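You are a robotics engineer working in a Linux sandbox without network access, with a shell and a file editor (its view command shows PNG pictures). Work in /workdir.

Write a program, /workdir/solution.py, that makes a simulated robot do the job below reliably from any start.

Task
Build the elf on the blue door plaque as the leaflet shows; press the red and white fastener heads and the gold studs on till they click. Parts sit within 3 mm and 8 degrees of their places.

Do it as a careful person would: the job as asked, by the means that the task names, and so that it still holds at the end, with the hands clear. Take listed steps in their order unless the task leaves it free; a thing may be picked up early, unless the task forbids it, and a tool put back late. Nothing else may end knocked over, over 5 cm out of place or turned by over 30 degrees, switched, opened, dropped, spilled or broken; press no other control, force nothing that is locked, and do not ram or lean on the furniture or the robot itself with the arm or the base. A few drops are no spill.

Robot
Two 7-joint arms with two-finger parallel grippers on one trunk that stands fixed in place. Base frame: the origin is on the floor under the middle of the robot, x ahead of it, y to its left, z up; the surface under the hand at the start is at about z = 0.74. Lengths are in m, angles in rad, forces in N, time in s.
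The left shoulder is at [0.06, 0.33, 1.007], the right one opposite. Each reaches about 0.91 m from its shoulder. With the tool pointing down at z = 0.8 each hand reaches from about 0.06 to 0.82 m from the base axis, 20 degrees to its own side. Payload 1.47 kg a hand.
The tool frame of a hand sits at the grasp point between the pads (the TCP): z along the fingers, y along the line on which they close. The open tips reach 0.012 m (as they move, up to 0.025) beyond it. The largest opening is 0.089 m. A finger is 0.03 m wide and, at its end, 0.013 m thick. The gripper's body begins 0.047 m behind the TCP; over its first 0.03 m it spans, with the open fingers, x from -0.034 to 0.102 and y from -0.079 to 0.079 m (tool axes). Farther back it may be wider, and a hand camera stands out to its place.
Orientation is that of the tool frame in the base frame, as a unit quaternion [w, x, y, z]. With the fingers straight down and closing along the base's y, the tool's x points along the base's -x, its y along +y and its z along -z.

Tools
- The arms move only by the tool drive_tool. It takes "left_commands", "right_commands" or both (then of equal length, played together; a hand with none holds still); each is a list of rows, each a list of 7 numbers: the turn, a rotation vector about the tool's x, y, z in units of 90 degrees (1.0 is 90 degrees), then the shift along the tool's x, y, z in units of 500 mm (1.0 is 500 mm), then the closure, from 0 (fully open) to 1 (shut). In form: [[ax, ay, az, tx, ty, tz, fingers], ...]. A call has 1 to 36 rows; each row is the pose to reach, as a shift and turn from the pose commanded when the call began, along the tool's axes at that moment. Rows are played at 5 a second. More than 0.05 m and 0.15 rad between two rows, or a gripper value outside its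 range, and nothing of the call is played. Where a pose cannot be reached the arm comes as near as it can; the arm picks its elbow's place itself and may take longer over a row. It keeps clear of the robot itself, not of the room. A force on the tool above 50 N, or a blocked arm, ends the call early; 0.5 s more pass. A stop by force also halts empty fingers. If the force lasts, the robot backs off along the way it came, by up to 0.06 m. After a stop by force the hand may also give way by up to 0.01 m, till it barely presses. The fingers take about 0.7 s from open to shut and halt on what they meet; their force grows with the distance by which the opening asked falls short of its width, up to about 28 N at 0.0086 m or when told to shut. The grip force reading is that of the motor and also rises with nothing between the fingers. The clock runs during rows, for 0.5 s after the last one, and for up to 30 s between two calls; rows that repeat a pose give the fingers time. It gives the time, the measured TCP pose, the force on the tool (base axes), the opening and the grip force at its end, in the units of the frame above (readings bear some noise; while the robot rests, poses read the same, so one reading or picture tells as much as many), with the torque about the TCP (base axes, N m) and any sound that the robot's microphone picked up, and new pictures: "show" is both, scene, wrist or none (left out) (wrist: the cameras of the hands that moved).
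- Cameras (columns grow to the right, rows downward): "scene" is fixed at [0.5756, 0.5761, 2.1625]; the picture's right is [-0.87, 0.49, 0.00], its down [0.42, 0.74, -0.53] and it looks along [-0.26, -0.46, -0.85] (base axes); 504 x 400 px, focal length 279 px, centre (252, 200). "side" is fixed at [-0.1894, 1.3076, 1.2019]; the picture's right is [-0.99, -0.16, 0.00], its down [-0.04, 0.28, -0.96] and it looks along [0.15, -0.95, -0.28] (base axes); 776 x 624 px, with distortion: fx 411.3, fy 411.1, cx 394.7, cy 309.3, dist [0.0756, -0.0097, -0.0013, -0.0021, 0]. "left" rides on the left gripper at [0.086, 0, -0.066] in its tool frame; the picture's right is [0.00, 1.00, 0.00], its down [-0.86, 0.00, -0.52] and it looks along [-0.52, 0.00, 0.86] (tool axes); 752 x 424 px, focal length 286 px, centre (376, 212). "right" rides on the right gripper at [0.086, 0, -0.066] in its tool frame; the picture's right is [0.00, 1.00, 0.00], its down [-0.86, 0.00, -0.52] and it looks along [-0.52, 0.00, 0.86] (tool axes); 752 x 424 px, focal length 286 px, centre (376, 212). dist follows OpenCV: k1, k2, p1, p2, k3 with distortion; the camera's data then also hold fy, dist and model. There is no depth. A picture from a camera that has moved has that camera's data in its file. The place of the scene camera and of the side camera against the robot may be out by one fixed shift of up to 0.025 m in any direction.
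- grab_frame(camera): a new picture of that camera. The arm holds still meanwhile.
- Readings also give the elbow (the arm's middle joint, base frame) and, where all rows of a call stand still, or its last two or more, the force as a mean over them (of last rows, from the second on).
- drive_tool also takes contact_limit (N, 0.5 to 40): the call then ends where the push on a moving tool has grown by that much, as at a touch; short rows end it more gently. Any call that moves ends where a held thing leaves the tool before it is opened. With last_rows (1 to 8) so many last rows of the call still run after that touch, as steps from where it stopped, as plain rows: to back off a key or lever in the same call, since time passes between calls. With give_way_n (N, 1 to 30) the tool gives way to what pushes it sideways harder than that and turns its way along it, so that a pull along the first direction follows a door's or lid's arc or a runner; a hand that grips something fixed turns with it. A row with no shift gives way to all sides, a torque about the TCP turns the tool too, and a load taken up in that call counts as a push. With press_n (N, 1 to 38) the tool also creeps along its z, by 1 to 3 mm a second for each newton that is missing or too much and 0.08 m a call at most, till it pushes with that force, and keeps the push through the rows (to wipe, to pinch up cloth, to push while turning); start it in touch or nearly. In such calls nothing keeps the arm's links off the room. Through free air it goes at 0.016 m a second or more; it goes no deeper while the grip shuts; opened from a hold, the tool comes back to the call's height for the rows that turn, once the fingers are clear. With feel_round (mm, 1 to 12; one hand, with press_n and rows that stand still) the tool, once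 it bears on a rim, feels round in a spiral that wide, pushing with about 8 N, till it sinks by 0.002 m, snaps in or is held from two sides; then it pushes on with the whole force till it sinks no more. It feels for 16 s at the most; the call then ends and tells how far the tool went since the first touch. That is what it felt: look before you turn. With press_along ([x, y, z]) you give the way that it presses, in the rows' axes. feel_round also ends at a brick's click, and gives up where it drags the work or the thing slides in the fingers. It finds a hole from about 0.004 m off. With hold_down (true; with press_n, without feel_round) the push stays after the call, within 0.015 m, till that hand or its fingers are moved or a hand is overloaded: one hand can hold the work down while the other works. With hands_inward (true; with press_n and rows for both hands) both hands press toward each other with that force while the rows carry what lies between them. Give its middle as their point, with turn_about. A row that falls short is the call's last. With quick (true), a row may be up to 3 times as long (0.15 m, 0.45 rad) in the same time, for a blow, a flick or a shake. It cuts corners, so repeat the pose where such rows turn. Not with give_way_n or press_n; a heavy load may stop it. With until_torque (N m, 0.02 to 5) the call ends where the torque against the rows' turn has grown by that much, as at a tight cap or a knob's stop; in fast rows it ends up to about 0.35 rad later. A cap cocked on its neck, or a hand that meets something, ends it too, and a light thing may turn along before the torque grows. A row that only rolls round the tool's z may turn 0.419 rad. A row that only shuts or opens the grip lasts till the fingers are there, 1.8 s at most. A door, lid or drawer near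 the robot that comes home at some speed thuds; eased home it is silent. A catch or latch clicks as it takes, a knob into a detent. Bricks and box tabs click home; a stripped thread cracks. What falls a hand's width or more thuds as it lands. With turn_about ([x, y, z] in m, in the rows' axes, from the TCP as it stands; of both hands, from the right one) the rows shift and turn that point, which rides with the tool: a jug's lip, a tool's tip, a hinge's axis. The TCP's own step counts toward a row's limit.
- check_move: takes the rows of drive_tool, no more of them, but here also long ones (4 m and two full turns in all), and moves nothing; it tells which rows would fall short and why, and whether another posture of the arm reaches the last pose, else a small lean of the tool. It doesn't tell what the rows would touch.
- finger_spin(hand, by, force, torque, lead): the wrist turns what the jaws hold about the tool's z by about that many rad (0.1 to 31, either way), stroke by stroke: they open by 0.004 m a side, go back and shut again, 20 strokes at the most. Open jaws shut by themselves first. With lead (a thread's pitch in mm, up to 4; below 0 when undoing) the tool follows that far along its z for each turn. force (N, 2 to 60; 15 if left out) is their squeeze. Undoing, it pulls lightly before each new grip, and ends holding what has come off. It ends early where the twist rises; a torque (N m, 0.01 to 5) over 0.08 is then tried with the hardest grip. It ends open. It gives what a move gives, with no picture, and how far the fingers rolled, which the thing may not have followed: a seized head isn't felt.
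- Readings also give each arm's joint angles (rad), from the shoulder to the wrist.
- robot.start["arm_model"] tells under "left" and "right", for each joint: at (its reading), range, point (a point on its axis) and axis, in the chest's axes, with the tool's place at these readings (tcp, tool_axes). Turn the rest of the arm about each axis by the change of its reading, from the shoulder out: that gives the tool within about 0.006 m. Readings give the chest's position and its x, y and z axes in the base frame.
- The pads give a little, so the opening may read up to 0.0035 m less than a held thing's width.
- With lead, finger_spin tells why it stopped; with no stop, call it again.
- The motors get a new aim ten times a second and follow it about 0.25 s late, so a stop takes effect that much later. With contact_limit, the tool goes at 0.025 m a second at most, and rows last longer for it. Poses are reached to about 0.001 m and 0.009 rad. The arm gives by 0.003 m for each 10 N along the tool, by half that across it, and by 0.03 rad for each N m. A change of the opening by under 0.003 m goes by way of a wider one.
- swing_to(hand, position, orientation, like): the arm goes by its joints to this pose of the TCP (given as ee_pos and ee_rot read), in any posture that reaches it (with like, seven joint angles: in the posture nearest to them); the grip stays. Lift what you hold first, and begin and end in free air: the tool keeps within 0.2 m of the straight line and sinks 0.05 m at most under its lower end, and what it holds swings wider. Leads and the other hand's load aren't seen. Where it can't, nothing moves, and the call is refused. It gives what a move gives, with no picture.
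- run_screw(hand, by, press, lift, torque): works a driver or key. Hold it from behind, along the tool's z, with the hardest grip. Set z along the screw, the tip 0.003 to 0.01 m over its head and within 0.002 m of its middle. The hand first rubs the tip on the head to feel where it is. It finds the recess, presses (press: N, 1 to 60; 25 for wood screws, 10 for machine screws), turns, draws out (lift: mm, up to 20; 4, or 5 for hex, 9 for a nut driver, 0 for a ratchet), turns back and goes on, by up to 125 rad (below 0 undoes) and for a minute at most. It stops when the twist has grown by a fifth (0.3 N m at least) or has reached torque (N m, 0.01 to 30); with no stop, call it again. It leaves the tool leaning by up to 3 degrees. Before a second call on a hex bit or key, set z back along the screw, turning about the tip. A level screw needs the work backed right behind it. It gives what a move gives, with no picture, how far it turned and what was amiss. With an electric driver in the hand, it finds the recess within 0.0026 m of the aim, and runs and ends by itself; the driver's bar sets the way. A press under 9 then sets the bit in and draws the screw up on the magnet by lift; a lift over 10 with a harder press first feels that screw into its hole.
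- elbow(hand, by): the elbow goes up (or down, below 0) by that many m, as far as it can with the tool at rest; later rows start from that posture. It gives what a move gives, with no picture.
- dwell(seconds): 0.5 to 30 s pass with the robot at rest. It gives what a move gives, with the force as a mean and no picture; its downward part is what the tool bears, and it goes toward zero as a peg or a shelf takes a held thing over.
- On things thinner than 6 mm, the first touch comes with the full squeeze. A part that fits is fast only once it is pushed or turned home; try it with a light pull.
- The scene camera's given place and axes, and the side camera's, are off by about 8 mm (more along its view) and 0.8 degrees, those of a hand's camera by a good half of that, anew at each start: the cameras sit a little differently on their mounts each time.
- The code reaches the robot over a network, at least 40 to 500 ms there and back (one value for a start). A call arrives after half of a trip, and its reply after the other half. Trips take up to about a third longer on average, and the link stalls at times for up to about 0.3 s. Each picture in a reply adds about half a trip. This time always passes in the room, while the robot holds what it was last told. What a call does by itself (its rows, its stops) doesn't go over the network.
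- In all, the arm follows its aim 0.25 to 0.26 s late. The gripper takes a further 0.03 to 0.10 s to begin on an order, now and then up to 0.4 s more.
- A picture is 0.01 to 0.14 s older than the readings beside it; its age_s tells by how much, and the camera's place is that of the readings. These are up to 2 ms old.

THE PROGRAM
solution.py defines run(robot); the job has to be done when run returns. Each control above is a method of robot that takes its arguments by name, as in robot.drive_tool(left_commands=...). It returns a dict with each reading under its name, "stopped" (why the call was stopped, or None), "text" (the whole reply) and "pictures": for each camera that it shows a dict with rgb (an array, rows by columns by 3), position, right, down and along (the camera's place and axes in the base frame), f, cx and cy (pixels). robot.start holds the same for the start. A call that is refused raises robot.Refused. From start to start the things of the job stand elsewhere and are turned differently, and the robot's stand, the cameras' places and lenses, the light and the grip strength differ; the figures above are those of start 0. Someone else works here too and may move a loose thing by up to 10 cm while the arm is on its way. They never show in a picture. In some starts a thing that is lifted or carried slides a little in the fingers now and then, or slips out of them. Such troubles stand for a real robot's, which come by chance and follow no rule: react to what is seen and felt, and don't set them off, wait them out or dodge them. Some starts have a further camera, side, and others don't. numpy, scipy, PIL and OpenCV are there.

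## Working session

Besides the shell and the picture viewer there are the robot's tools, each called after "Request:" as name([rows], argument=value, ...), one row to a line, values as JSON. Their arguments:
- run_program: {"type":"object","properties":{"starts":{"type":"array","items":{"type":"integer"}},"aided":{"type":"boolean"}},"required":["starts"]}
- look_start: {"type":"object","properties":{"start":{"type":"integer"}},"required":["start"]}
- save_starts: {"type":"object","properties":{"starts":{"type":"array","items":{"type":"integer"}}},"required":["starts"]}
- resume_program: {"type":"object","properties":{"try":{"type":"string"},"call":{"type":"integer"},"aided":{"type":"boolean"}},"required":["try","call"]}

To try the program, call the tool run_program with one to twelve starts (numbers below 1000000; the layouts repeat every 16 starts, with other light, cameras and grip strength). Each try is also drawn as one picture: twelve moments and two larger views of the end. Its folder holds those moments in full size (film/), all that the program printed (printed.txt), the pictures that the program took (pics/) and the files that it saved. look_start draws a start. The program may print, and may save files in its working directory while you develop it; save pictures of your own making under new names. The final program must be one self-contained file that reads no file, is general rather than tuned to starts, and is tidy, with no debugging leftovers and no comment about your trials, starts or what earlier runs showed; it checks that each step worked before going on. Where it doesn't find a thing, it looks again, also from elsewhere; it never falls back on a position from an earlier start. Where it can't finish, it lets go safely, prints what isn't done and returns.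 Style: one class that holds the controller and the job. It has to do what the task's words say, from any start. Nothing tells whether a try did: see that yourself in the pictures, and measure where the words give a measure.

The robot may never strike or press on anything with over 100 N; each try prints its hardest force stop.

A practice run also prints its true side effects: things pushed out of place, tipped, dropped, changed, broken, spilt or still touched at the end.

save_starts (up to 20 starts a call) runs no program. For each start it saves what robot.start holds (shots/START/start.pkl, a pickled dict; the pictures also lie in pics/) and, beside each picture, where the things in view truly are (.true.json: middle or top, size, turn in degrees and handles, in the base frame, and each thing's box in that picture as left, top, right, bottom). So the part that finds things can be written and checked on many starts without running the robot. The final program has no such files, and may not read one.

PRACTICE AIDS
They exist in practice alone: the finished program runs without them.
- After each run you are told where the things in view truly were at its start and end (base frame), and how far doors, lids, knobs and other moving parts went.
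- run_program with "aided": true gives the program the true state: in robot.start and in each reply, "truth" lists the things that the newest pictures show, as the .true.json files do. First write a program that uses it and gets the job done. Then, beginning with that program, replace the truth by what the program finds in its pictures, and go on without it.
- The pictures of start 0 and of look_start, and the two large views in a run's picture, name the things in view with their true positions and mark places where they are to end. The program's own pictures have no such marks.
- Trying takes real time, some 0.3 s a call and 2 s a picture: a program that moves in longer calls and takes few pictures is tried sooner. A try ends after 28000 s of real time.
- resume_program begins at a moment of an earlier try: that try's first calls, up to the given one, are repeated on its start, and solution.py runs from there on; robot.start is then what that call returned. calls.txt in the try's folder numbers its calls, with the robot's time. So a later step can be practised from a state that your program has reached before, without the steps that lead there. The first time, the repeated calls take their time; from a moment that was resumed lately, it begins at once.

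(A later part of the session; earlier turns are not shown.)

```bash
cd /workdir && cat src/45_job.py; cat exp/dbg.py exp/e_drop.py
```

```text
    # ------------------------------------------------------------ keeping track of the things

    def open_seats(self):
        return [seat for seat in chain(*self.steps) if not seat.done]

    def seated(self):
        return [Record(shape=seat.shape, pose=self.plaque @ seat.pose) for seat in chain(*self.steps) if seat.done]

    def relief(self, without=None):
        things = self.seated() + [thing for thing in self.loose if thing is not without]
        return make_relief(self.grid, self.ground, self.plaque, self.leaflet, things)

    def survey(self):
        """Set up both hands' cameras and map the table."""
        views = [self.view_from(hand, self.robot.start["pictures"][hand]) for hand in SIDE]
        for hand in SIDE:
            self.raise_elbow(hand)
        self.plaque, views = self.find_plaque(views), []
        for hand in SIDE:
            views += self.calibrate(hand)
            views += [self.look_at(hand, self.plaque[:3, 3] + (x, SIDE[hand] * y, 0), 0.28) for x, y in SURVEY_SPOTS]
        self.last_place = self.plaque[:3, 3]
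        self.leaflet = find_leaflet(views, self.plaque)
        self.grid = ground_grid(self.last_place + (0.09, 0, 0), (0.42, 0.72), MM)
        self.ground = np.full(self.grid.shape, TABLE_Z, np.float32)
        for board in find_boards(views, self.plaque):
            fill(self.ground, cells(self.grid, board), BOARD_Z)
        self.update(views, self.last_place + (0.03, 0, 0), TABLE_HALF)
        return True

    def update(self, views, middle, half):
        """Take what these pictures show for all that lies loose in a stretch of the table."""
        def within(thing):
            place = place_of(thing)
            return (abs(place - middle)[:2] < half).all() and any(sees(view, place) for view in views)

        seated, others = self.seated(), [thing for thing in self.loose if thing.shape.flat and not within(thing)]
        parts = [fit for thing in self.loose if thing.shape.flat and within(thing) and (fit := confirm(views, thing))]
        wanted = [seat.shape for seat in self.open_seats() if seat.shape.flat]
        for part in parts:
            wanted = without_one(wanted, part.shape)
        parts += find_parts(views, wanted, middle, half, seated + others + parts)
        caps = find_caps(views, middle, half + 0.012, others + parts, seated, self.plaque, self.leaflet)
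        self.loose = [thing for thing in self.loose if not within(thing)
                      and (thing.shape.flat or all(distance(thing, cap) > 0.011 for cap in caps))] + parts + caps
        patch = ground_grid(self.grid.xy[cell_index(self.grid, middle)], half, MM)
        foam, shown = find_foam(views, patch, seated + others + parts + caps)
        index = cell_index(self.grid, patch.xy[shown])
        self.ground[index] = np.where(self.ground[index] > TABLE_Z + MM, np.where(foam[shown], FOAM_Z, BOARD_Z), TABLE_Z)

    def misses(self, thing):
        """How often the fingers have failed to take a thing where it lies."""
        return sum(np.linalg.norm(failure.place - place_of(thing)) < 0.012 for failure in self.failures)

    def candidates(self, seats):
        """The loose things that could go on these seats; of each shape only the surest, as many as are needed."""
        things = sorted((thing for thing in self.loose if self.misses(thing) < 4),
                        key=lambda thing: 0.15 * self.misses(thing) - thing.score)
        return [thing for number, thing in enumerate(things)
                if count_of(thing.shape, things[:number]) < count_of(thing.shape, seats)]

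    def look_round(self, place, turn=0.0):
        views = self.look_closely(nearer_hand(place), place, 0.24, turn)
        self.track_plaque(views)
        self.update(views, place, 0.13)

    def search(self, seats):
        """Look over the table, each time from other sides, till something for these seats turns up."""
        turn = (0.0, 0.8, -0.8)[self.searches % 3]
        self.searches += 1
        spots = [self.plaque[:3, 3] + (x, y, 0) for x in (-0.11, 0.11) for y in (-0.42, -0.21, 0, 0.21, 0.42)]
        for spot in [self.last_place] + sorted(spots, key=lambda spot: np.linalg.norm(spot - self.last_place)):
            self.look_round(spot, turn)
            if self.candidates(seats):
                return
        self.failures.clear()
        raise RuntimeError(f"no {seats[0].shape.name} is to be seen")

    def inspect(self, hand, thing):
        """Look closely at a loose thing and at what lies round it."""
        self.last_place = place_of(thing)
        views = self.look_closely(hand, self.last_place, 0.21 if thing.shape.flat and thing.shape.knob else 0.16,
                                  (0, 0.9, -0.9, 1.6)[self.misses(thing) % 4])
        self.update(views, self.last_place, 0.1)
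        near = [other for other in self.loose if other.shape is thing.shape and distance(other, thing) < 0.02]
        nearest = min(near, key=lambda other: distance(other, thing), default=thing)
        found = confirm(views, nearest, self.relief(nearest))
        self.loose = [other for other in self.loose if other is not nearest]
        if not found:
            raise RuntimeError(f"the {thing.shape.name} isn't where it was")
        found.views, found.score = views, max(found.score, nearest.score)
        self.loose = [other for other in self.loose if distance(other, found) > 8 * MM] + [found]
        return found

    # ------------------------------------------------------------ handling one thing

    def load_of(self, hand):
        return self.load if self.load and self.load.hand == hand else None

    def check_load(self, hand):
        load = self.load_of(hand)
        if load and self.width(hand) < 0.5 * load.width:
            self.load, self.last_place = None, np.r_[self.tool(hand)[:2, 3], PLAQUE_Z]
            raise RuntimeError(f"the {load.shape.name} slipped out of the fingers")

    def tool_for(self, at):
        """The tool's pose that brings the load to this pose."""
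        return at @ inv(self.load.pose)

    def reach_down(self, hand, thing, move):
        """Bring the open fingers down on both sides of a thing. Gives the thing's pose and the way back up."""
        self.park(OTHER[hand])
        self.travel(hand, raised(move.source @ move.grip, 0.055), move.width + 2 * FINGER_GAP)
        source = last_check(self.look(hand), thing, move.source)
        if source is None:
            raise RuntimeError(f"the {thing.shape.name} has moved")
        target = source @ move.grip
        up = unit((0, 0, 1) - target[:3, 1] * target[2, 1])
        if self.ease(hand, moved(target, 0.012 * up), step=0.01, contact_limit=4, rest=0):
            self.ease(hand, target, step=2.5 * MM, contact_limit=3)
        if self.tool(hand)[2, 3] - target[2, 3] > min(move.overlap - 1.8 * MM, 2.5 * MM):
            raise RuntimeError(f"the fingers don't get down beside the {thing.shape.name}")
        return source, up

    def pick_up(self, thing, move):
        hand, shape = move.hand, thing.shape
        self.failures.append(Record(place=place_of(thing), tool=move.source @ move.grip))
        source, up = self.reach_down(hand, thing, move)
        widths = ((move.width - 3.5 * MM, move.width + 3.5 * MM) if shape.flat
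                  else (move.width - 1.4 * MM, 2 * CAP_RADIUS + 1.4 * MM))
        # A light squeeze comes first, so that fingers which miss the thing's sides don't wedge themselves over it.
        for opening in (move.width - (5 if shape.flat else 3) * MM, 0):
            self.set_opening(hand, opening)
            if not widths[0] < self.width(hand) < widths[1]:
                self.set_opening(hand, max(self.width(hand), move.width) + 2 * FINGER_GAP)
                raise RuntimeError(f"the fingers have no proper hold of the {shape.name}")
        held = inv(self.tool(hand)) @ source
        held[1, 3] = inv(move.grip)[1, 3]
        self.load = Record(hand=hand, shape=shape, pose=held, width=self.width(hand), source=source)
        if not self.move(hand, moved(self.tool(hand), 0.012 * up), step=4 * MM, rest=0, contact_limit=10):
            self.check_load(hand)
            self.let_go()
            raise RuntimeError(f"the {shape.name} doesn't come up")
        self.loose = [other for other in self.loose if other is not thing]
        self.rise(hand)
        self.check_load(hand)
        self.failures.pop()

    def let_go(self):
        hand, self.load = self.load.hand, None
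        self.set_opening(hand, self.width(hand) + 2 * FINGER_GAP)
        self.rise(hand)

    def lower(self, at):
        """Bring the load to this pose, or till it touches down."""
        hand = self.load.hand
        self.travel(hand, self.tool_for(at))
        if self.ease(hand, self.tool_for(raised(at, 8 * MM)), step=0.01, contact_limit=4, rest=0):
            self.ease(hand, self.tool_for(at), step=2.5 * MM, contact_limit=3)
        self.check_load(hand)

    def lay_down(self, at):
        """Lay the load down loose; gives it as a loose thing."""
        self.lower(at)
        self.loose.append(Record(shape=self.load.shape, pose=self.tool(self.load.hand) @ self.load.pose, score=1.0))
        self.let_go()
        return self.loose[-1]

    def topple(self, at):
        """Stand a face-down part on its edge, let it fall over, and look where it has come to lie."""
        self.lower(at)
        hand, self.load, self.last_place = self.load.hand, None, np.r_[at[:2, 3], PLAQUE_Z]
        self.set_opening(hand, FULL_OPENING)
        self.move(hand, raised(self.tool(hand), 0.06), step=0.015)
        self.look_round(self.last_place)

    def line_up(self, place, offset):
        """Hold the load just over its pegs, as one picture shows it and the plaque. Gives the pose it has to reach."""
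        hand = self.load.hand
        self.travel(hand, self.tool_for(self.plaque @ place.aim))
        view = self.look(hand)
        self.track_plaque([view])
        self.load.pose = inv(view.tool) @ measure_load(view, self.load)
        aim = moved(refine_plaque(view, self.plaque) @ place.aim, unit(view.tool[:3, :2].T * (1, 1, 0)).T @ offset)
        over = self.tool_for(raised(aim, place.seat.slide + 2 * MM))
        self.ease(hand, clear_of_table(over, self.load), over, step=5 * MM, contact_limit=6)
        return aim

    def height_over(self, aim):
        self.check_load(self.load.hand)
        return (self.tool(self.load.hand) @ self.load.pose)[2, 3] - aim[2, 3]

    def slide_down(self, aim, place):
        """Push a flat part down its pegs; where it catches on their tips, the next push gives way more softly."""
        hand = self.load.hand
        arrived = self.ease(hand, self.tool_for(raised(aim, place.lift)), step=2 * MM, contact_limit=6, give_way_n=2)
        for _ in range(2):
            if not arrived and (left := self.height_over(aim) - place.lift) > 1.5 * MM:
                arrived = self.ease(hand, raised(self.tool(hand), -left), step=MM, contact_limit=6, give_way_n=1)
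        return self.height_over(aim) < min(place.seat.slide - 3 * MM, 6.3 * MM)

    def press_on(self, aim):
        hand = self.load.hand
        for limit in (6, 12):
            deeper = raised(self.tool(hand), -self.height_over(aim) - limit * ARM_GIVE - MM)
            self.ease(hand, deeper, step=MM, contact_limit=limit, give_way_n=1)
            if "snap" in self.reply["text"]:
                return True
            if self.height_over(aim) > CAP_SOCKET - 2 * MM:
                break
        return False

    def put_on(self, place):
        """Bring the load down the pegs of its seat; a cap is pressed on till it clicks."""
        seat, load = place.seat, self.load
        for offset in np.array(OFFSETS) * MM:
            aim = self.line_up(place, offset)
            if self.slide_down(aim, place) if seat.shape.flat else self.press_on(aim):
                seat.done, filled = True, Record(shape=seat.shape, pose=aim)
                self.loose = [thing for thing in self.loose if not covers(filled, place_of(thing))]
                return self.let_go()
            # The load has come down on a peg's tip, and that tells how high it sits in the hand.
            error = self.height_over(aim) - (seat.slide - 0.4 * MM)
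            if 0.6 * MM < abs(error) < 4 * MM:
                load.pose = inv(self.tool(load.hand)) @ raised(self.tool(load.hand) @ load.pose, -error)
        raise RuntimeError(f"the {seat.name} doesn't go on")

    def plan(self, thing, seats, most=3):
        relief, own = self.relief(thing), [seat for seat in seats if seat.shape is thing.shape]
        goals = toppling_places(relief, thing.shape) if thing.shape.face_down else seat_places(self.plaque, own)
        return plan_move(relief, thing, goals, self.failures, most)

    def fit_one(self, seats):
        """Bring the thing that is easiest to take onto one of these seats, with regrips where they are needed."""
        if not self.candidates(seats):
            self.search(seats)
        # What has fallen onto the plaque comes first, since it may be in the others' way.
        move, thing = min(((self.plan(thing, seats, 0), thing) for thing in self.candidates(seats)),
                          key=lambda option: min(option[0].cost, 9) + 3 * self.misses(option[1])
                          - 10 * on_plaque(self.plaque, place_of(option[1])))
        hand = move.hand if move.cost < np.inf else nearer_hand(place_of(thing))
        for _ in range(6):
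            thing = self.inspect(hand, thing)
            move = self.plan(thing, seats)
            if move.cost == np.inf:
                self.failures.append(Record(place=place_of(thing), tool=np.eye(4)))
                raise RuntimeError(f"there is no way to take the {thing.shape.name} to its seat")
            self.pick_up(thing, move)
            if move.place.seat:
                return self.put_on(move.place)
            if thing.shape.face_down and slope_of(move.place.pose) > np.pi / 2:
                return self.topple(move.place.pose)
            thing, hand = self.lay_down(move.place.pose), move.hand
        raise RuntimeError(f"the {thing.shape.name} doesn't come to lie as it should")

    def recover(self):
        """After trouble: lay down what is still held, get clear, and look at the place anew."""
        if self.load:
            load, relief = self.load, self.relief()
            places = [place for rest in rests_for(relief, load.shape, False) for place in rest.down]
            costs, which = hold_costs(relief, bundle([(inv(load.pose), load.width, 0, 0)]), places)
            side = list(SIDE).index(load.hand)
            self.lay_down(places[which[side, 0]].pose if costs[side, 0] < np.inf else load.source)
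        else:
            for hand in SIDE:
                self.rise(hand)
            self.look_round(self.last_place)

    # ------------------------------------------------------------ the job

    def check_seats(self, seats):
        """See whether the flat parts sit on these seats; those that don't, seen from two sides, count as open again."""
        doubted = [seat for seat in seats if seat.shape.flat]
        for turn in (0.0, 0.7):
            if not doubted:
                return
            middle = apply(self.plaque, np.mean([apply(seat.pose, seat.shape.middle) for seat in doubted], 0))
            views = self.look_closely(nearer_hand(middle), middle, 0.23, turn)
            self.track_plaque(views)
            plaque = refine_plaque(views[0], self.plaque)
            doubted = [seat for seat in doubted if not sits(views, seat.shape, plaque @ seat.pose)]
        for seat in doubted:
            print(f"The {seat.name} doesn't sit as it should.")
            seat.done = False
            self.loose.append(Record(shape=seat.shape, pose=plaque @ seat.pose, score=1.0))
        self.update(views, middle, 0.16)

    def advance(self, seats):
        """Fill one more of the seats of a step. Tells whether all are filled and have been found to be."""
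        if not all(seat.done for seat in seats):
            self.fit_one([seat for seat in seats if not seat.done])
        if all(seat.done for seat in seats):
            self.check_seats(seats)
        return all(seat.done for seat in seats)

    def clear_hands(self):
        if self.load:
            self.recover()
        for hand in SIDE:
            self.park(hand)
        return True

    def persist(self, task, tries, *arguments):
        """Repeat a task till it tells of success, and recover from trouble in between. Tells whether it succeeded."""
        troubled = False
        for _ in range(tries):
            try:
                if troubled and self.grid:
                    self.recover()
                troubled = False
                if task(*arguments):
                    return True
            except (RuntimeError, self.robot.Refused) as trouble:
                print(f"Trouble: {trouble}.")
                troubled = True
        return False

    def build(self):
        if self.persist(self.survey, 3):
            for seats in self.steps:
                if not self.persist(self.advance, 2 * len(seats) + 12, seats):
                    break
        if not self.persist(self.clear_hands, 3):
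            print("The hands aren't clear.")
        missing = [seat.name for seat in self.open_seats()]
        print(f"Not done: {', '.join(missing)}." if missing else "The elf is built.")
import pickle, time, traceback
np.set_printoptions(precision=1,suppress=True,linewidth=200)
K6=np.array([1e3,1e3,1e3,57.3,57.3,57.3])
def extra(r): return [l for l in r['text'].split('\n') if l and not l.startswith(('t:','left_','right_','chest','truth','right joints','left joints','stops so far'))]
B=[None]
LOG=open('log.txt','w'); _print=print
def log(*a): _print('[%d|%.0f]'%(len(B[0].shots),B[0].reply['t']),*a,flush=True,file=LOG)
def print(*a): log('>>>',*a); str(a[0]).startswith('Trouble') or _print(str(a[0])[:80])
def light(t): return Record(name=t.shape.name,pose=t.pose,score=t.score)
def wrapf(name,after):
    f=globals()[name]
    def g(*a,**k):
        r=f(*a,**k); after(r,*a,**k); return r
    globals()[name]=g
def note(**k): B[0].notes.append(dict(n=len(B[0].shots),**k))
def d6(a,b): return as_six(inv(a)@b)*K6
def _lc(r,view,thing,at):
    now=refit([view],thing.shape,at,4*MM,.3*MM,.01,.1); note(what='last',name=thing.shape.name,pose=at,fit=r)
    log(' last %.2f'%now.score,(now.pose-at)[:3,3]*1e3,None if r is None else (r-at)[:3,3]*1e3)
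wrapf('last_check',_lc)
def _ml(r,view,load):
    e=view.tool@load.pose; note(what='load',name=load.shape.name,pose=e,fit=r); m=(*load.shape.middle,0,1); log(' load %.2f'%refit([view],load.shape,r,1e-5,1e-5,1e-4,1e-4).score,(inv(view.tool)@(r-e)@m)[:3]*1e3,d6(e,r)[3:])
wrapf('measure_load',_ml)
wrapf('refine_plaque',lambda r,v,g: log(' plaque',None if r is g else d6(g,r)[[0,1,2,5]]))
def _sits(r,views,shape,seat):
    f=refit(views,shape,seat,4*MM,4*MM,.1,.1); note(what='sits',name=shape.name,pose=seat,fit=f.pose); log(' sits',shape.name,bool(r),'%.2f'%f.score,d6(seat,f.pose))
wrapf('sits',_sits)
def _lo(f,views,thing,relief): note(what='cap',name=thing.shape.name,pose=thing.pose,fit=f.pose); log(' cap',thing.shape.kind,'%.2f'%f.score,place_of(f)*1e3,'%.0f'%(slope_of(f.pose)/DEG),[cap_colour(cap_tones(v,place_of(f))) for v in views])
wrapf('locate_cap',_lo)
class X(ElfBuilder):
    def __init__(s,r): super().__init__(r); s.shots=[]; s.notes=[]; s.tag=''; B[0]=s
    def look(s,h):
        r=s.robot.grab_frame(camera=h); v=s.view_from(h,r['pictures'][h]); w=Record(**vars(v)); w.tag=s.tag; w.gain=s.gain[h].copy(); w.shift=s.shift[h].copy(); w.rgb=None; w.free=None; w.truth=r.get('truth'); w.t=s.reply['t']; s.shots.append(w); return v
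    def save(s): pickle.dump(s.shots,open('shots.pkl','wb')); pickle.dump(dict(mount=s.mount,shift=s.shift,gain=s.gain,plaque=s.plaque,leaflet=s.leaflet,notes=s.notes,ground=None if s.ground is None else np.uint8(np.round((s.ground-TABLE_Z)*1e3)),corner=s.grid and s.grid.corner),open('state.pkl','wb'))
    def say(s,h,tag='',T=None):
        e='' if T is None else 'err %s'%((s.tool(h)[:3,3]-T[:3,3])*1e3)
        log(tag,e,'w %.1f'%(s.width(h)*1e3),(s.reply['stopped'] or '')[:(17 if 'contact' in (s.reply['stopped'] or '') else 200)],[l[:150] for l in extra(s.reply) if l!=s.reply['stopped']][:3] or '')
    def drive(s,h,poses,opening=None,**o):
        r=super().drive(h,poses,opening,**o)
        if not r or extra(s.reply) or 'give_way_n' in o and o['give_way_n']<10: s.say(h,'  drive %s'%list(o.values()),poses[-1])
        return r
    def raise_elbow(s,h): j=s.joints(h); r=super().raise_elbow(h); log('SWING',h,j,s.joints(h) if r else 'REFUSED',s.tool(h)[:3,3]*1e3); return r
    def survey(s):
        super().survey(); log('survey',as_six(s.plaque)*K6,' '.join('%s%.2f'%(t.shape.name[:3],t.score) for t in s.loose)); note(what='survey',loose=[light(t) for t in s.loose]); return True
    def inspect(s,h,t):
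        s.tag='inspect'; r=super().inspect(h,t)
        if t.shape.flat: log('inspect',t.shape.name,'%.2f'%r.score,place_of(r)*1e3,'slope %.0f'%(slope_of(r.pose)/DEG)); note(what='part',name=t.shape.name,pose=t.pose,fit=r.pose)
        return r
    def plan(s,t,seats,most=3):
        t0=time.time(); m=super().plan(t,seats,most)
        if most and m.cost==np.inf: note(what='inf',thing=light(t),loose=[light(x) for x in s.loose if x is not t],seated=[x.name for x in chain(*s.steps) if x.done],plaque=s.plaque)
        if most: log('PLAN',t.shape.name,m.hand,'%.1f'%m.cost,'w %.1f ov %.1f'%(m.width*1e3,m.overlap*1e3),tool_angles(m.source@m.grip)/DEG,'->',m.place.seat.name.split(' at the ')[-1] if m.place.seat else 'rest %s %.0f'%(m.place.pose[:3,3]*1e3,slope_of(m.place.pose)/DEG),tool_angles(m.place.pose@m.grip)/DEG,'lift %.1f'%(m.place.lift*1e3) if m.place.seat and t.shape.flat else '')
        return m
    def pick_up(s,t,m): s.tag='pick'; super().pick_up(t,m); log(' held w %.1f'%(s.width(m.hand)*1e3),(s.load.pose-inv(m.grip))[:3,3]*1e3)
    def put_on(s,p): s.tag='hover'; super().put_on(p)
    def track_plaque(s,v):
        p=s.plaque; super().track_plaque(v)
        if p is not s.plaque: log('PLAQUE MOVED',d6(p,s.plaque))
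    def look_round(s,p,turn=0.): s.tag='round'; super().look_round(p,turn); log('round',p*1e3,' '.join('%s%.2f'%(t.shape.name[:3],t.score) for t in s.loose if t.shape.flat or t.score>.7)); note(what='round',loose=[light(t) for t in s.loose])
    def check_seats(s,x): s.tag='check'; super().check_seats(x)
def run(robot):
    b=X(robot)
    try: b.build()
    finally: b.save(); log('cpu %.0f'%time.process_time())
class Y(X):
    def put_on(s,P):
        sh=s.load.shape; h=s.load.hand; r=s.rng
        if P.seat.name not in s.tried and r.random()<(.6 if sh.flat else .35):
            s.tried.add(P.seat.name); a,b=s.tool(h),s.tool_for(s.plaque@P.aim)
            T=moved(b,(a-b)[:3,3]*(0 if r.random()<.45 else r.random()))
            if sh.flat and not sh.knob and r.random()<.6:
                y,t,_=tool_angles(a); Q=[pose(tool_turn(y+d,-50*DEG if t>10*DEG else 80*DEG),T[:3,3]) for d in np.arange(0,6.2,.3)]
                Q=np.array([clear_of_table(q,s.load) for q in Q]); k=strain(h,Q)
                if k.min()<.8: T=Q[k.argmin()]
            s.travel(h,T); at=s.tool(h)@s.load.pose
            log('DROP',sh.name,at[:3,3]*1e3,'%.0f'%(slope_of(at)/DEG)); s.set_opening(h,s.width(h)+.02); s.set_opening(h,0)
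            s.check_load(h)
        s.tried.add(P.seat.name); super().put_on(P)
    def search(s,seats):
        s.vain+=1
        if s.vain>3:
            log('GIVE UP',[x.name for x in seats]); s.vain=0
            if seats[0].shape.flat: raise SystemExit
            for x in seats: x.done=True
            raise RuntimeError('skipped')
        super().search(seats)
    def let_go(s):
        if s.tag=='hover': s.vain=0
        super().let_go()
def run(robot):
    b=Y(robot); b.tried=set(); b.vain=0; b.rng=np.random.default_rng(int(abs(robot.start['left_ee_pos'][0])*1e4))
    try: b.build()
    except SystemExit: _print('gave up')
    finally: b.save(); log('cpu %.0f'%time.process_time())
```

Request:
run_program(starts=[65,70,71,72,73,74,75,76,77,78,79,83], aided=true)

```text
start 65: the simulator could not run this start; take another

start 70: the program ran to its end; ended at 1394 s after 514 calls; force stops 0; side effects: none; picture: runs/018_start70/film.png
truly, at the start (base frame, m): door plaque middle [0.59, 0.04, 0.756], turned 88.0 degrees; elf hand middle [0.519, -0.263, 0.749], turned -108.0 degrees; elf boot middle [0.719, -0.387, 0.756], turned 159.0 degrees; elf hand middle [0.606, 0.485, 0.747], turned -35.0 degrees; elf boot middle [0.645, 0.253, 0.758], turned -53.0 degrees; elf sleeve middle [0.5, -0.17, 0.749], turned -3.0 degrees; elf sleeve middle [0.613, 0.377, 0.758], turned 126.0 degrees; elf thigh middle [0.554, 0.378, 0.754], turned 88.0 degrees; elf thigh middle [0.418, 0.333, 0.743], turned 89.0 degrees; elf tunic middle [0.758, -0.242, 0.757], turned 71.0 degrees; elf head middle [0.843, 0.4, 0.756], turned 170.0 degrees; fastener head middle [0.747, -0.301, 0.751], turned -81.0 degrees; fastener head middle [0.611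, -0.456, 0.745], turned -127.0 degrees; fastener head middle [0.462, -0.287, 0.751], turned -22.0 degrees; fastener head middle [0.65, -0.359, 0.751], turned 20.0 degrees; fastener head middle [0.457, -0.118, 0.745], turned 51.0 degrees
truly, at the end (base frame, m): door plaque middle [0.59, 0.04, 0.756], turned 88.0 degrees; elf hand middle [0.519, -0.263, 0.749], turned -108.0 degrees; elf boot middle [0.719, -0.387, 0.756], turned 159.0 degrees; elf hand middle [0.606, 0.485, 0.747], turned -35.0 degrees; elf boot middle [0.645, 0.253, 0.758], turned -53.0 degrees; elf sleeve middle [0.549, -0.027, 0.757], turned 128.0 degrees; elf sleeve middle [0.571, 0.089, 0.757], turned -111.0 degrees; elf thigh middle [0.656, 0.01, 0.757], turned -18.0 degrees; elf thigh middle [0.657, 0.066, 0.757], turned -165.0 degrees; elf tunic middle [0.758, -0.242, 0.757], turned 71.0 degrees; elf head middle [0.843, 0.4, 0.756], turned 170.0 degrees; fastener head middle [0.462, -0.287, 0.751], turned -22.0 degrees; fastener head middle [0.65, -0.359, 0.751], turned 20.0 degrees; fastener head middle [0.422, -0.46, 0.745], turned 164.0 degrees; fastener head middle [0.419, -0.119, 0.745], turned 50.0 degrees; fastener head middle [0.422, -0.295, 0.745], turned 81.0 degrees
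Not done: left sleeve, tunic, right boot, left boot, right hand, left hand, red

start 71: the simulator could not run this start; take another

start 72: the simulator could not run this start; take another

start 73: the program ran to its end; ended at 2632 s after 852 calls; force stops 0; side effects: none; picture: runs/018_start73/film.png
truly, at the start (base frame, m): door plaque middle [0.562, 0.127, 0.756], turned -89.0 degrees; elf hand middle [0.759, -0.146, 0.743], turned -16.0 degrees; elf boot middle [0.472, -0.25, 0.749], turned -172.0 degrees; elf hand middle [0.511, 0.523, 0.758], turned -155.0 degrees; elf boot middle [0.609, 0.363, 0.749], turned -145.0 degrees; elf sleeve middle [0.48, -0.347, 0.743], turned 124.0 degrees; elf sleeve middle [0.724, 0.374, 0.746], turned 118.0 degrees; elf thigh middle [0.418, 0.363, 0.755], turned -116.0 degrees; elf thigh middle [0.381, 0.466, 0.748], turned 8.0 degrees; elf tunic middle [0.6, -0.097, 0.763], turned -30.0 degrees; elf head middle [0.683, 0.595, 0.756], turned 105.0 degrees; fastener head middle [0.374, -0.253, 0.745], turned 40.0 degrees; fastener head middle [0.522, -0.144, 0.751], turned 47.0 degrees; fastener head middle [0.384, -0.339, 0.745], turned 155.0 degrees; fastener head middle [0.603, -0.307, 0.751], turned 146.0 degrees; fastener head middle [0.358, 0.029, 0.745], turned -10.0 degrees
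truly, at the end (base frame, m): door plaque middle [0.562, 0.127, 0.756], turned -89.0 degrees; elf hand middle [0.549, 0.044, 0.762], turned -88.0 degrees; elf boot middle [0.446, 0.079, 0.762], turned -89.0 degrees; elf hand middle [0.545, 0.21, 0.762], turned -89.0 degrees; elf boot middle [0.443, 0.169, 0.762], turned -89.0 degrees; elf sleeve middle [0.581, 0.177, 0.757], turned -69.0 degrees; elf sleeve middle [0.583, 0.078, 0.757], turned -108.0 degrees; elf thigh middle [0.496, 0.098, 0.757], turned -163.0 degrees; elf thigh middle [0.495, 0.153, 0.757], turned -15.0 degrees; elf tunic middle [0.551, 0.126, 0.767], turned -89.0 degrees; elf head middle [0.654, 0.137, 0.774], turned -88.0 degrees; fastener head middle [0.512, 0.148, 0.771], turned 6.0 degrees; fastener head middle [0.587, 0.159, 0.771], turned -17.0 degrees; fastener head middle [0.589, 0.097, 0.771], turned -89.0 degrees; fastener head middle [0.513, 0.103, 0.771], turned -156.0 degrees; fastener head middle [0.574, 0.195, 0.771], turned -113.0 degrees
The elf is built.

start 74: the program did not end by itself; ended at 78 s after 44 calls; force stops 0; side effects: none; picture: runs/018_start74/film.png
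truly, at the start (base frame, m): door plaque middle [0.674, 0.122, 0.756], turned -88.0 degrees; elf hand middle [0.531, -0.227, 0.749], turned -69.0 degrees; elf boot middle [0.749, -0.299, 0.749], turned 69.0 degrees; elf hand middle [0.527, 0.386, 0.758], turned -106.0 degrees; elf boot middle [0.679, 0.359, 0.756], turned -102.0 degrees; elf sleeve middle [0.541, -0.387, 0.743], turned -169.0 degrees; elf sleeve middle [0.852, 0.426, 0.743], turned 116.0 degrees; elf thigh middle [0.619, 0.582, 0.746], turned -10.0 degrees; elf thigh middle [0.488, 0.569, 0.748], turned 76.0 degrees; elf tunic middle [0.766, -0.135, 0.763], turned -180.0 degrees; elf head middle [0.76, 0.551, 0.758], turned -173.0 degrees; fastener head middle [0.499, -0.046, 0.751], turned 127.0 degrees; fastener head middle [0.652, -0.197, 0.751], turned -100.0 degrees; fastener head middle [0.577, -0.081, 0.751], turned -45.0 degrees; fastener head middle [0.602, -0.191, 0.751], turned 30.0 degrees; fastener head middle [0.638, -0.287, 0.751], turned -2.0 degrees
truly, at the end (base frame, m): door plaque middle [0.674, 0.122, 0.756], turned -88.0 degrees; elf hand middle [0.531, -0.227, 0.749], turned -69.0 degrees; elf boot middle [0.749, -0.299, 0.749], turned 69.0 degrees; elf hand middle [0.527, 0.386, 0.758], turned -106.0 degrees; elf boot middle [0.679, 0.359, 0.756], turned -102.0 degrees; elf sleeve middle [0.541, -0.387, 0.743], turned -169.0 degrees; elf sleeve middle [0.852, 0.426, 0.743], turned 116.0 degrees; elf thigh middle [0.619, 0.582, 0.746], turned -10.0 degrees; elf thigh middle [0.488, 0.569, 0.748], turned 76.0 degrees; elf tunic middle [0.766, -0.135, 0.763], turned -180.0 degrees; elf head middle [0.76, 0.551, 0.758], turned -173.0 degrees; fastener head middle [0.499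, -0.046, 0.751], turned 127.0 degrees; fastener head middle [0.652, -0.197, 0.751], turned -100.0 degrees; fastener head middle [0.577, -0.081, 0.751], turned -45.0 degrees; fastener head middle [0.602, -0.191, 0.751], turned 30.0 degrees; fastener head middle [0.638, -0.287, 0.751], turned -2.0 degrees

start 75: the simulator could not run this start; take another

start 76: the program ran to its end; ended at 1935 s after 791 calls; force stops 0; side effects: ep boot left is still touched; picture: runs/018_start76/film.png
truly, at the start (base frame, m): door plaque middle [0.689, 0.131, 0.756], turned -88.0 degrees; elf hand middle [0.562, -0.254, 0.749], turned 36.0 degrees; elf boot middle [0.813, -0.29, 0.754], turned -72.0 degrees; elf hand middle [0.56, 0.614, 0.747], turned 6.0 degrees; elf boot middle [0.651, 0.383, 0.758], turned -4.0 degrees; elf sleeve middle [0.588, -0.105, 0.749], turned -127.0 degrees; elf sleeve middle [0.761, 0.373, 0.749], turned 46.0 degrees; elf thigh middle [0.545, 0.37, 0.755], turned -22.0 degrees; elf thigh middle [0.532, 0.493, 0.748], turned 127.0 degrees; elf tunic middle [0.815, -0.146, 0.762], turned -10.0 degrees; elf head middle [0.811, 0.579, 0.758], turned -94.0 degrees; fastener head middle [0.652, -0.176, 0.751], turned 104.0 degrees; fastener head middle [0.525, -0.268, 0.745], turned 147.0 degrees; fastener head middle [0.632, -0.338, 0.745], turned 85.0 degrees; fastener head middle [0.606, -0.187, 0.751], turned 39.0 degrees; fastener head middle [0.511, -0.194, 0.745], turned -39.0 degrees
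truly, at the end (base frame, m): door plaque middle [0.689, 0.131, 0.756], turned -88.0 degrees; elf hand middle [0.562, -0.254, 0.749], turned 36.0 degrees; elf boot middle [0.813, -0.29, 0.754], turned -72.0 degrees; elf hand middle [0.56, 0.614, 0.747], turned 6.0 degrees; elf boot middle [0.454, 0.508, 0.959], turned -55.0 degrees; elf sleeve middle [0.708, 0.181, 0.757], turned -68.0 degrees; elf sleeve middle [0.71, 0.082, 0.757], turned -108.0 degrees; elf thigh middle [0.622, 0.157, 0.757], turned -14.0 degrees; elf thigh middle [0.624, 0.101, 0.757], turned 18.0 degrees; elf tunic middle [0.678, 0.13, 0.767], turned -88.0 degrees; elf head middle [0.811, 0.579, 0.758], turned -94.0 degrees; fastener head middle [0.652, -0.176, 0.751], turned 104.0 degrees; fastener head middle [0.525, -0.268, 0.745], turned 147.0 degrees; fastener head middle [0.632, -0.338, 0.745], turned 85.0 degrees; fastener head middle [0.606, -0.187, 0.751], turned 39.0 degrees; fastener head middle [0.511, -0.194, 0.745], turned -39.0 degrees
The hands aren't clear.
Not done: right boot, left boot, right hand, left hand, red fastener head at the

start 77: the simulator could not run this start; take another

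start 78: the simulator could not run this start; take another

start 79: the simulator could not run this start; take another

start 83: the simulator could not run this start; take another
```

```bash
cd /workdir && ls runs | grep 018 && for s in 74; do ls runs/018_start$s; cat runs/018_start$s/printed.txt | tail -20; tail -5 runs/018_start$s/log.txt; tail -5 runs/018_start$s/calls.txt | cut -c1-200; done; free -m; dmesg 2>/dev/null | tail -5
```

```text
018_start65
018_start70
018_start71
018_start72
018_start73
018_start74
018_start75
018_start76
018_start77
018_start78
018_start79
018_start83
calls.txt
film
film.png
log.txt
pics
printed.txt
solution.py
[0|3] SWING left [ 1.3 -0.8 -0.7  2.2 -0.5  1.6 -2.4] [ 0.8 -0.6 -0.5  2.2 -0.2  1.5 -2.7] [ 384.   259.1 1077.1]
[0|5] SWING right [ 0.5 -0.   0.1  2.   0.   1.1 -2.6] [ 0.5 -0.   0.1  2.   0.   1.1 -2.6] [455.  -83.7 978.6]
40 72.7 s grab_frame
41 75.2 s drive_tool
42 75.5 s grab_frame
43 78.1 s drive_tool
44 78.3 s grab_frame
               total        used        free      shared  buff/cache   available
Mem:            3987         360        3664          13         170        3626
Swap:              0           0           0
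```

```bash
cd /workdir && for s in 70 73 76; do echo == $s; grep -E "Trouble|DROP|GIVE|inf|cpu|sit as|MOVED" runs/018_start$s/log.txt | cut -c1-170; done
```

```text
== 70
[35|325] >>> Trouble: the fingers have no proper hold of the sleeve.
[40|378] DROP sleeve [547.5 -30.5 831.4] 105
[40|383] >>> Trouble: the sleeve slipped out of the fingers.
[45|423] >>> Trouble: the face-down sleeve has moved.
[50|468] >>> Trouble: the fingers don't get down beside the face-down sleeve.
[55|508] >>> Trouble: the fingers don't get down beside the face-down sleeve.
[60|554] >>> Trouble: the fingers have no proper hold of the face-down sleeve.
[84|686] >>> Trouble: no sleeve is to be seen.
[89|734] >>> Trouble: the face-down sleeve has moved.
[94|792] >>> Trouble: the fingers have no proper hold of the face-down sleeve.
[99|830] >>> Trouble: the face-down sleeve has moved.
[104|881] >>> Trouble: the fingers have no proper hold of the face-down sleeve.
[128|1042] >>> Trouble: no sleeve is to be seen.
[133|1087] >>> Trouble: the face-down sleeve has moved.
[138|1135] >>> Trouble: the face-down sleeve has moved.
[143|1185] >>> Trouble: the fingers don't get down beside the face-down sleeve.
[148|1234] >>> Trouble: the face-down sleeve has moved.
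[172|1388] >>> Trouble: no sleeve is to be seen.
[172|1394] cpu 194
== 73
[21|205] >>> Trouble: the sleeve slipped out of the fingers.
[26|258] DROP thigh [490.   85.7 823.1] 50
[26|263] >>> Trouble: the thigh slipped out of the fingers.
[35|382] >>> Trouble: the fingers have no proper hold of the face-down sleeve.
[43|498] >>> Trouble: the face-down sleeve slipped out of the fingers.
[53|636] DROP sleeve [536.5 165.  829.9] 80
[53|640] >>> Trouble: the sleeve slipped out of the fingers.
[62|757] DROP thigh [401.6 401.8 794.4] 0
[62|761] >>> Trouble: the thigh slipped out of the fingers.
[77|944] >>> Trouble: the tunic slipped out of the fingers.
[87|1033] >>> Trouble: the boot (mirrored) isn't where it was.
[92|1084] DROP boot (mirrored) [450.4 161.5 793.6] 0
[92|1089] >>> Trouble: the boot (mirrored) slipped out of the fingers.
[102|1214] DROP boot [433.1  91.8 824.4] 65
[102|1220] >>> Trouble: the boot slipped out of the fingers.
[107|1279] >>> Trouble: the boot slipped out of the fingers.
[120|1453] >>> Trouble: the fingers have no proper hold of the boot.
[140|1759] >>> Trouble: the red fastener head slipped out of the fingers.
[148|1885] >>> Trouble: the fingers have no proper hold of the red fastener head.
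[160|2069] DROP red fastener head [571.8  88.6 794.2] 0
[160|2074] >>> Trouble: the red fastener head slipped out of the fingers.
[193|2551] DROP head [683.4 394.3 794.7] 0
[193|2556] >>> Trouble: the head slipped out of the fingers.
[201|2632] cpu 263
== 76
[21|154] DROP sleeve [594.5 -97.4 794.1] 0
[21|158] >>> Trouble: the sleeve slipped out of the fingers.
[34|319] DROP thigh [535.2 359.7 800.6] 0
[34|323] >>> Trouble: the thigh slipped out of the fingers.
[58|696] >>> Trouble: the left arm doesn't get to its place.
[58|753] >>> Trouble: the left arm doesn't get to its place.
[58|809] >>> Trouble: the left arm doesn't get to its place.
[58|865] >>> Trouble: the left arm doesn't get to its place.
[58|921] >>> Trouble: the left arm doesn't get to its place.
[58|977] >>> Trouble: the left arm doesn't get to its place.
[58|1033] >>> Trouble: the left arm doesn't get to its place.
[58|1089] >>> Trouble: the left arm doesn't get to its place.
[58|1145] >>> Trouble: the left arm doesn't get to its place.
[58|1201] >>> Trouble: the left arm doesn't get to its place.
[58|1258] >>> Trouble: the left arm doesn't get to its place.
[58|1315] >>> Trouble: the left arm doesn't get to its place.
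[58|1371] >>> Trouble: the left arm doesn't get to its place.
[58|1427] >>> Trouble: the left arm doesn't get to its place.
[58|1483] >>> Trouble: the left arm doesn't get to its place.
[58|1540] >>> Trouble: the left arm doesn't get to its place.
[58|1596] >>> Trouble: the left arm doesn't get to its place.
[58|1652] >>> Trouble: the left arm doesn't get to its place.
[58|1709] >>> Trouble: the left arm doesn't get to its place.
[58|1765] >>> Trouble: the left arm doesn't get to its place.
[58|1822] >>> Trouble: the left arm doesn't get to its place.
[58|1878] >>> Trouble: the left arm doesn't get to its place.
[58|1934] >>> Trouble: the left arm doesn't get to its place.
[58|1934] cpu 117
```

```bash
cd /workdir && for s in 65 71 72 75 77 78 79 83 74 70 73 76; do echo "== $s: $(ls runs/018_start$s | tr '\n' ' ') pics $(ls runs/018_start$s/pics 2>/dev/null| wc -l)"; ls -l --time-style=full-iso runs/018_start$s | awk '{print $7,$9}' | tr '\n' ' ' | cut -c1-300; echo; tail -1 runs/018_start$s/log.txt 2>/dev/null | cut -c1-150; done; cat /sys/fs/cgroup/memory.events 2>/dev/null; cat /sys/fs/cgroup/memory.peak 2>/dev/null; nproc
```

```text
== 65: log.txt pics printed.txt solution.py  pics 44
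  13:23:57.179990554 log.txt 13:24:04.838719279 pics 13:22:00.923991534 printed.txt 13:21:59.483992140 solution.py 

[16|90] SWING right [ 2.2  0.8 -2.   2.6  0.4  0.6  0.7] [-0.2 -0.4  0.4  2.6 -0.6  0.7  1.4] [ 466.5 -331.8  933.1]
== 71: log.txt pics printed.txt solution.py  pics 44
  13:22:49.111991128 log.txt 13:23:35.005031249 pics 13:22:03.277654408 printed.txt 13:22:01.893235701 solution.py 

[7|43] SWING left [ 1.8  0.7 -1.7  2.3  0.3  0.7  1. ] [-0.2 -0.1  0.4  2.3 -0.7  0.8  1.7] [529.2 334.9 932.1]
== 72: log.txt pics printed.txt solution.py  pics 44
  13:34:44.355985099 log.txt 13:23:01.241017168 pics 13:21:27.687991815 printed.txt 13:21:26.310411761 solution.py 

[18|84] survey [676.8  73.6 754.    0.    0.   90.3] thi1.00 thi1.00 sle1.00 sle1.00 boo0.99 hea0.99 boo0.98 han0.97 han0.96 tun0.94 red0.94 red0.89 w
== 75: log.txt pics printed.txt solution.py  pics 44
  13:22:06.055991491 log.txt 13:23:56.978142730 pics 13:22:01.698762238 printed.txt 13:22:00.335097920 solution.py 

[0|5] SWING right [ 1.3 -0.7 -0.7  2.2 -0.5  1.5 -2.4] [ 0.8 -0.5 -0.4  2.2 -0.2  1.4 -2.7] [ 391.4 -246.8 1068.9]
== 77: log.txt pics printed.txt solution.py  pics 36
  13:23:24.195990832 log.txt 13:24:20.099990361 pics 13:22:35.030856191 printed.txt 13:22:33.615880994 solution.py 

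[7|45] SWING left [ 1.7  0.7 -1.8  2.4  0.3  0.7  1. ] [-0.6 -0.2  0.5  2.4 -0.6  0.8  1.7] [492.9 426.8 933.1]
== 78: log.txt pics printed.txt solution.py  pics 36
  13:22:41.439991193 log.txt 13:24:12.153780570 pics 13:22:35.767840190 printed.txt 13:22:34.299769022 solution.py 

[0|5] SWING right [ 1.4 -0.5 -1.2  2.2 -0.5  1.3 -2.7] [ 0.5 -0.2 -0.5  2.2 -0.1  1.1 -3.1] [ 481.5 -324.   980. ]
== 79: log.txt pics printed.txt solution.py  pics 44
  13:23:04.143991001 log.txt 13:23:06.891178080 pics 13:21:27.916998288 printed.txt 13:21:26.516611214 solution.py 

[17|87] SWING right [-1.3 -0.8  1.7  2.   0.6  0.7  0.5] [ 1.1  0.2 -0.6  2.  -0.5  0.7  1.3] [577.3 -91.3 930.7]
== 83: log.txt pics printed.txt solution.py  pics 44
  13:22:46.427991151 log.txt 13:23:34.977055457 pics 13:21:59.170465940 printed.txt 13:21:57.832187757 solution.py 

[7|48] SWING left [ 2.3  0.3 -2.7  2.5  0.9  0.8 -1.7] [ 0.1 -0.3 -0.4  2.6  0.6  0.7 -1.4] [466.1 392.5 930.8]
== 74: calls.txt film film.png log.txt pics printed.txt solution.py  pics 44
  00:00:00.000000000 calls.txt 13:24:05.495990484 film 00:00:00.000000000 film.png 13:21:31.999991778 log.txt 13:22:56.875015002 pics 13:21:27.125627823 printed.txt 13:21:25.732604818 solution.py 

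[0|5] SWING right [ 0.5 -0.   0.1  2.   0.   1.1 -2.6] [ 0.5 -0.   0.1  2.   0.   1.1 -2.6] [455.  -83.7 978.6]
== 70: calls.txt film film.png log.txt pics printed.txt shots.pkl solution.py state.pkl  pics 352
  00:00:00.000000000 calls.txt 14:04:43.599969934 film 00:00:00.000000000 film.png 14:03:50.267970383 log.txt 14:03:46.115970418 pics 14:03:50.239970383 printed.txt 14:03:50.255970383 shots.pkl 13:21:24.269145575 solution.py 14:03:50.267970383 state.pkl 

[172|1394] cpu 194
== 73: calls.txt film film.png log.txt pics printed.txt shots.pkl solution.py state.pkl  pics 410
  00:00:00.000000000 calls.txt 14:37:10.019953527 film 00:00:00.000000000 film.png 14:35:41.151954276 log.txt 14:35:36.231954318 pics 14:35:41.115954277 printed.txt 14:35:41.139954276 shots.pkl 13:22:34.500803911 solution.py 14:35:41.147954276 state.pkl 

[201|2632] cpu 263
== 76: calls.txt film film.png log.txt pics printed.txt shots.pkl solution.py state.pkl  pics 124
  00:00:00.000000000 calls.txt 14:23:42.479960334 film 00:00:00.000000000 film.png 14:22:23.590882542 log.txt 13:46:09.571979324 pics 14:22:23.575960999 printed.txt 14:22:23.583960999 shots.pkl 13:22:35.676032058 solution.py 14:22:23.590882542 state.pkl 

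[58|1934] cpu 117
2
```

```bash
cd /workdir && grep -n "" runs/018_start76/log.txt | awk -F'[|\\]]' '$2>=600 && $2<=760' | cut -c1-260 | head -60
```

```text
70:[58|614]  held w 37.0 [-0.2  0.   0.6]
71:[58|622]   drive [] err [ 5.  16.5 -0.6] w 37.0  ['left hand out of reach, approached as far as the arm can: row 7 (row 7: joint 6 at its end (1 is at the shoulder); short by 0.008 m and 0.122 rad)']
72:[58|624] SWING left [-0.2  1.5  0.1  0.5 -2.  -1.7  1.1] REFUSED [585.  178.6 900.9]
73:[58|634] SWING left [-0.1  0.4 -0.4  1.5 -3.  -1.3  3. ] REFUSED [461.2 498.7 980.7]
74:[58|642]   drive [] err [-9.3 23.9  9.4] w 37.0  ['left hand out of reach, approached as far as the arm can: row 1 (row 1: joint 6 at its end (1 is at the shoulder); short by 0.01 m and 0.07 rad)']
75:[58|644] SWING left [-0.2  1.6  0.4  0.5 -2.4 -1.7  1.1] REFUSED [570.4 185.6 901.3]
76:[58|654] SWING left [-0.2  0.4 -0.4  1.5 -3.  -1.3  3. ] REFUSED [460.6 499.1 979.7]
77:[58|663]   drive [] err [-9.6 21.8 10.5] w 37.0  ['left hand out of reach, approached as far as the arm can: row 1 (row 1: joint 6 at its end (1 is at the shoulder); short by 0.009 m and 0.07 rad)']
78:[58|666] SWING left [-0.2  1.6  0.5  0.5 -2.4 -1.7  1.1] REFUSED [571.3 183.4 900.3]
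79:[58|676] SWING left [-0.1  0.4 -0.4  1.5 -3.  -1.3  3. ] REFUSED [459.6 499.8 979.9]
80:[58|684]   drive [] err [-9.8 23.6  8.4] w 37.0  ['left hand out of reach, approached as far as the arm can: row 1 (row 1: joint 6 at its end (1 is at the shoulder); short by 0.009 m and 0.07 rad)']
81:[58|686] SWING left [-0.2  1.6  0.4  0.5 -2.4 -1.7  1.1] REFUSED [570.3 184.8 900.1]
82:[58|696] SWING left [-0.1  0.4 -0.4  1.5 -3.  -1.3  3. ] REFUSED [461.3 499.6 980.4]
83:[58|696] >>> Trouble: the left arm doesn't get to its place.
84:[58|702]   drive [] err [-15.3  56.7   0. ] w 37.0  ['left hand out of reach, approached as far as the arm can: row 13 (row 13: joint 6, 7 at its end (1 is at the shoulder); short by 0.023 m and 0.017 rad']
85:[58|704]   drive [] err [ -1.9   0.8 -52.7] w 37.0  ['left hand out of reach, approached as far as the arm can: row 1 (row 1: joint 6, 7 at its end (1 is at the shoulder); short by 0.011 m and 0.0 rad)']
86:[58|704] SWING left [ 0.8  1.5 -1.6  0.7 -1.6 -1.6  3.1] REFUSED [565.4  78.6 847.3]
87:[58|711] SWING left [ 0.4  0.9 -1.5  1.6 -2.3 -1.5  2.5] REFUSED [461.6 499.7 982.4]
88:[58|716]   drive [] err [-15.7  54.6  -0.8] w 37.0  ['left hand out of reach, approached as far as the arm can: row 13 (row 13: joint 6, 7 at its end (1 is at the shoulder); short by 0.022 m and 0.017 rad']
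89:[58|718]   drive [] err [ -1.5   1.6 -53.4] w 37.0  ['left hand out of reach, approached as far as the arm can: row 1 (row 1: joint 6, 7 at its end (1 is at the shoulder); short by 0.011 m and 0.0 rad)']
90:[58|718] SWING left [ 0.8  1.5 -1.6  0.8 -1.6 -1.6  3.1] REFUSED [565.4  77.3 846.6]
91:[58|725] SWING left [ 0.4  0.9 -1.5  1.6 -2.3 -1.5  2.4] REFUSED [460.6 500.5 980.7]
92:[58|730]   drive [] err [-15.2  56.2   0. ] w 37.0  ['left hand out of reach, approached as far as the arm can: row 13 (row 13: joint 6, 7 at its end (1 is at the shoulder); short by 0.023 m and 0.017 rad']
93:[58|732]   drive [] err [ -1.5   0.9 -54. ] w 37.0  ['left hand out of reach, approached as far as the arm can: row 1 (row 1: joint 6, 7 at its end (1 is at the shoulder); short by 0.011 m and 0.0 rad)']
94:[58|732] SWING left [ 0.8  1.5 -1.6  0.8 -1.6 -1.6  3. ] REFUSED [565.9  78.2 846. ]
95:[58|739] SWING left [ 0.4  0.9 -1.5  1.6 -2.3 -1.5  2.4] REFUSED [461.3 500.4 979. ]
96:[58|744]   drive [] err [-16.9  53.7   1.6] w 37.0  ['left hand out of reach, approached as far as the arm can: row 13 (row 13: joint 6, 7 at its end (1 is at the shoulder); short by 0.021 m and 0.017 rad']
97:[58|746]   drive [] err [ -1.9   0.8 -52. ] w 37.0  ['left hand out of reach, approached as far as the arm can: row 1 (row 1: joint 6, 7 at its end (1 is at the shoulder); short by 0.011 m and 0.0 rad)']
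98:[58|746] SWING left [ 0.8  1.5 -1.6  0.8 -1.6 -1.7  3.1] REFUSED [563.8  75.6 848. ]
99:[58|753] SWING left [ 0.4  0.8 -1.5  1.6 -2.3 -1.5  2.4] REFUSED [460.3 501.  978.2]
100:[58|753] >>> Trouble: the left arm doesn't get to its place.
101:[58|758]   drive [] err [-16.5  55.7  -0.6] w 37.0  ['left hand out of reach, approached as far as the arm can: row 13 (row 13: joint 6, 7 at its end (1 is at the shoulder); short by 0.023 m and 0.017 rad']
102:[58|760]   drive [] err [ -1.    1.6 -54.3] w 37.0  ['left hand out of reach, approached as far as the arm can: row 1 (row 1: joint 6, 7 at its end (1 is at the shoulder); short by 0.011 m and 0.0 rad)']
103:[58|760] SWING left [ 0.8  1.5 -1.6  0.8 -1.6 -1.6  3. ] REFUSED [565.1  78.4 845.7]
```

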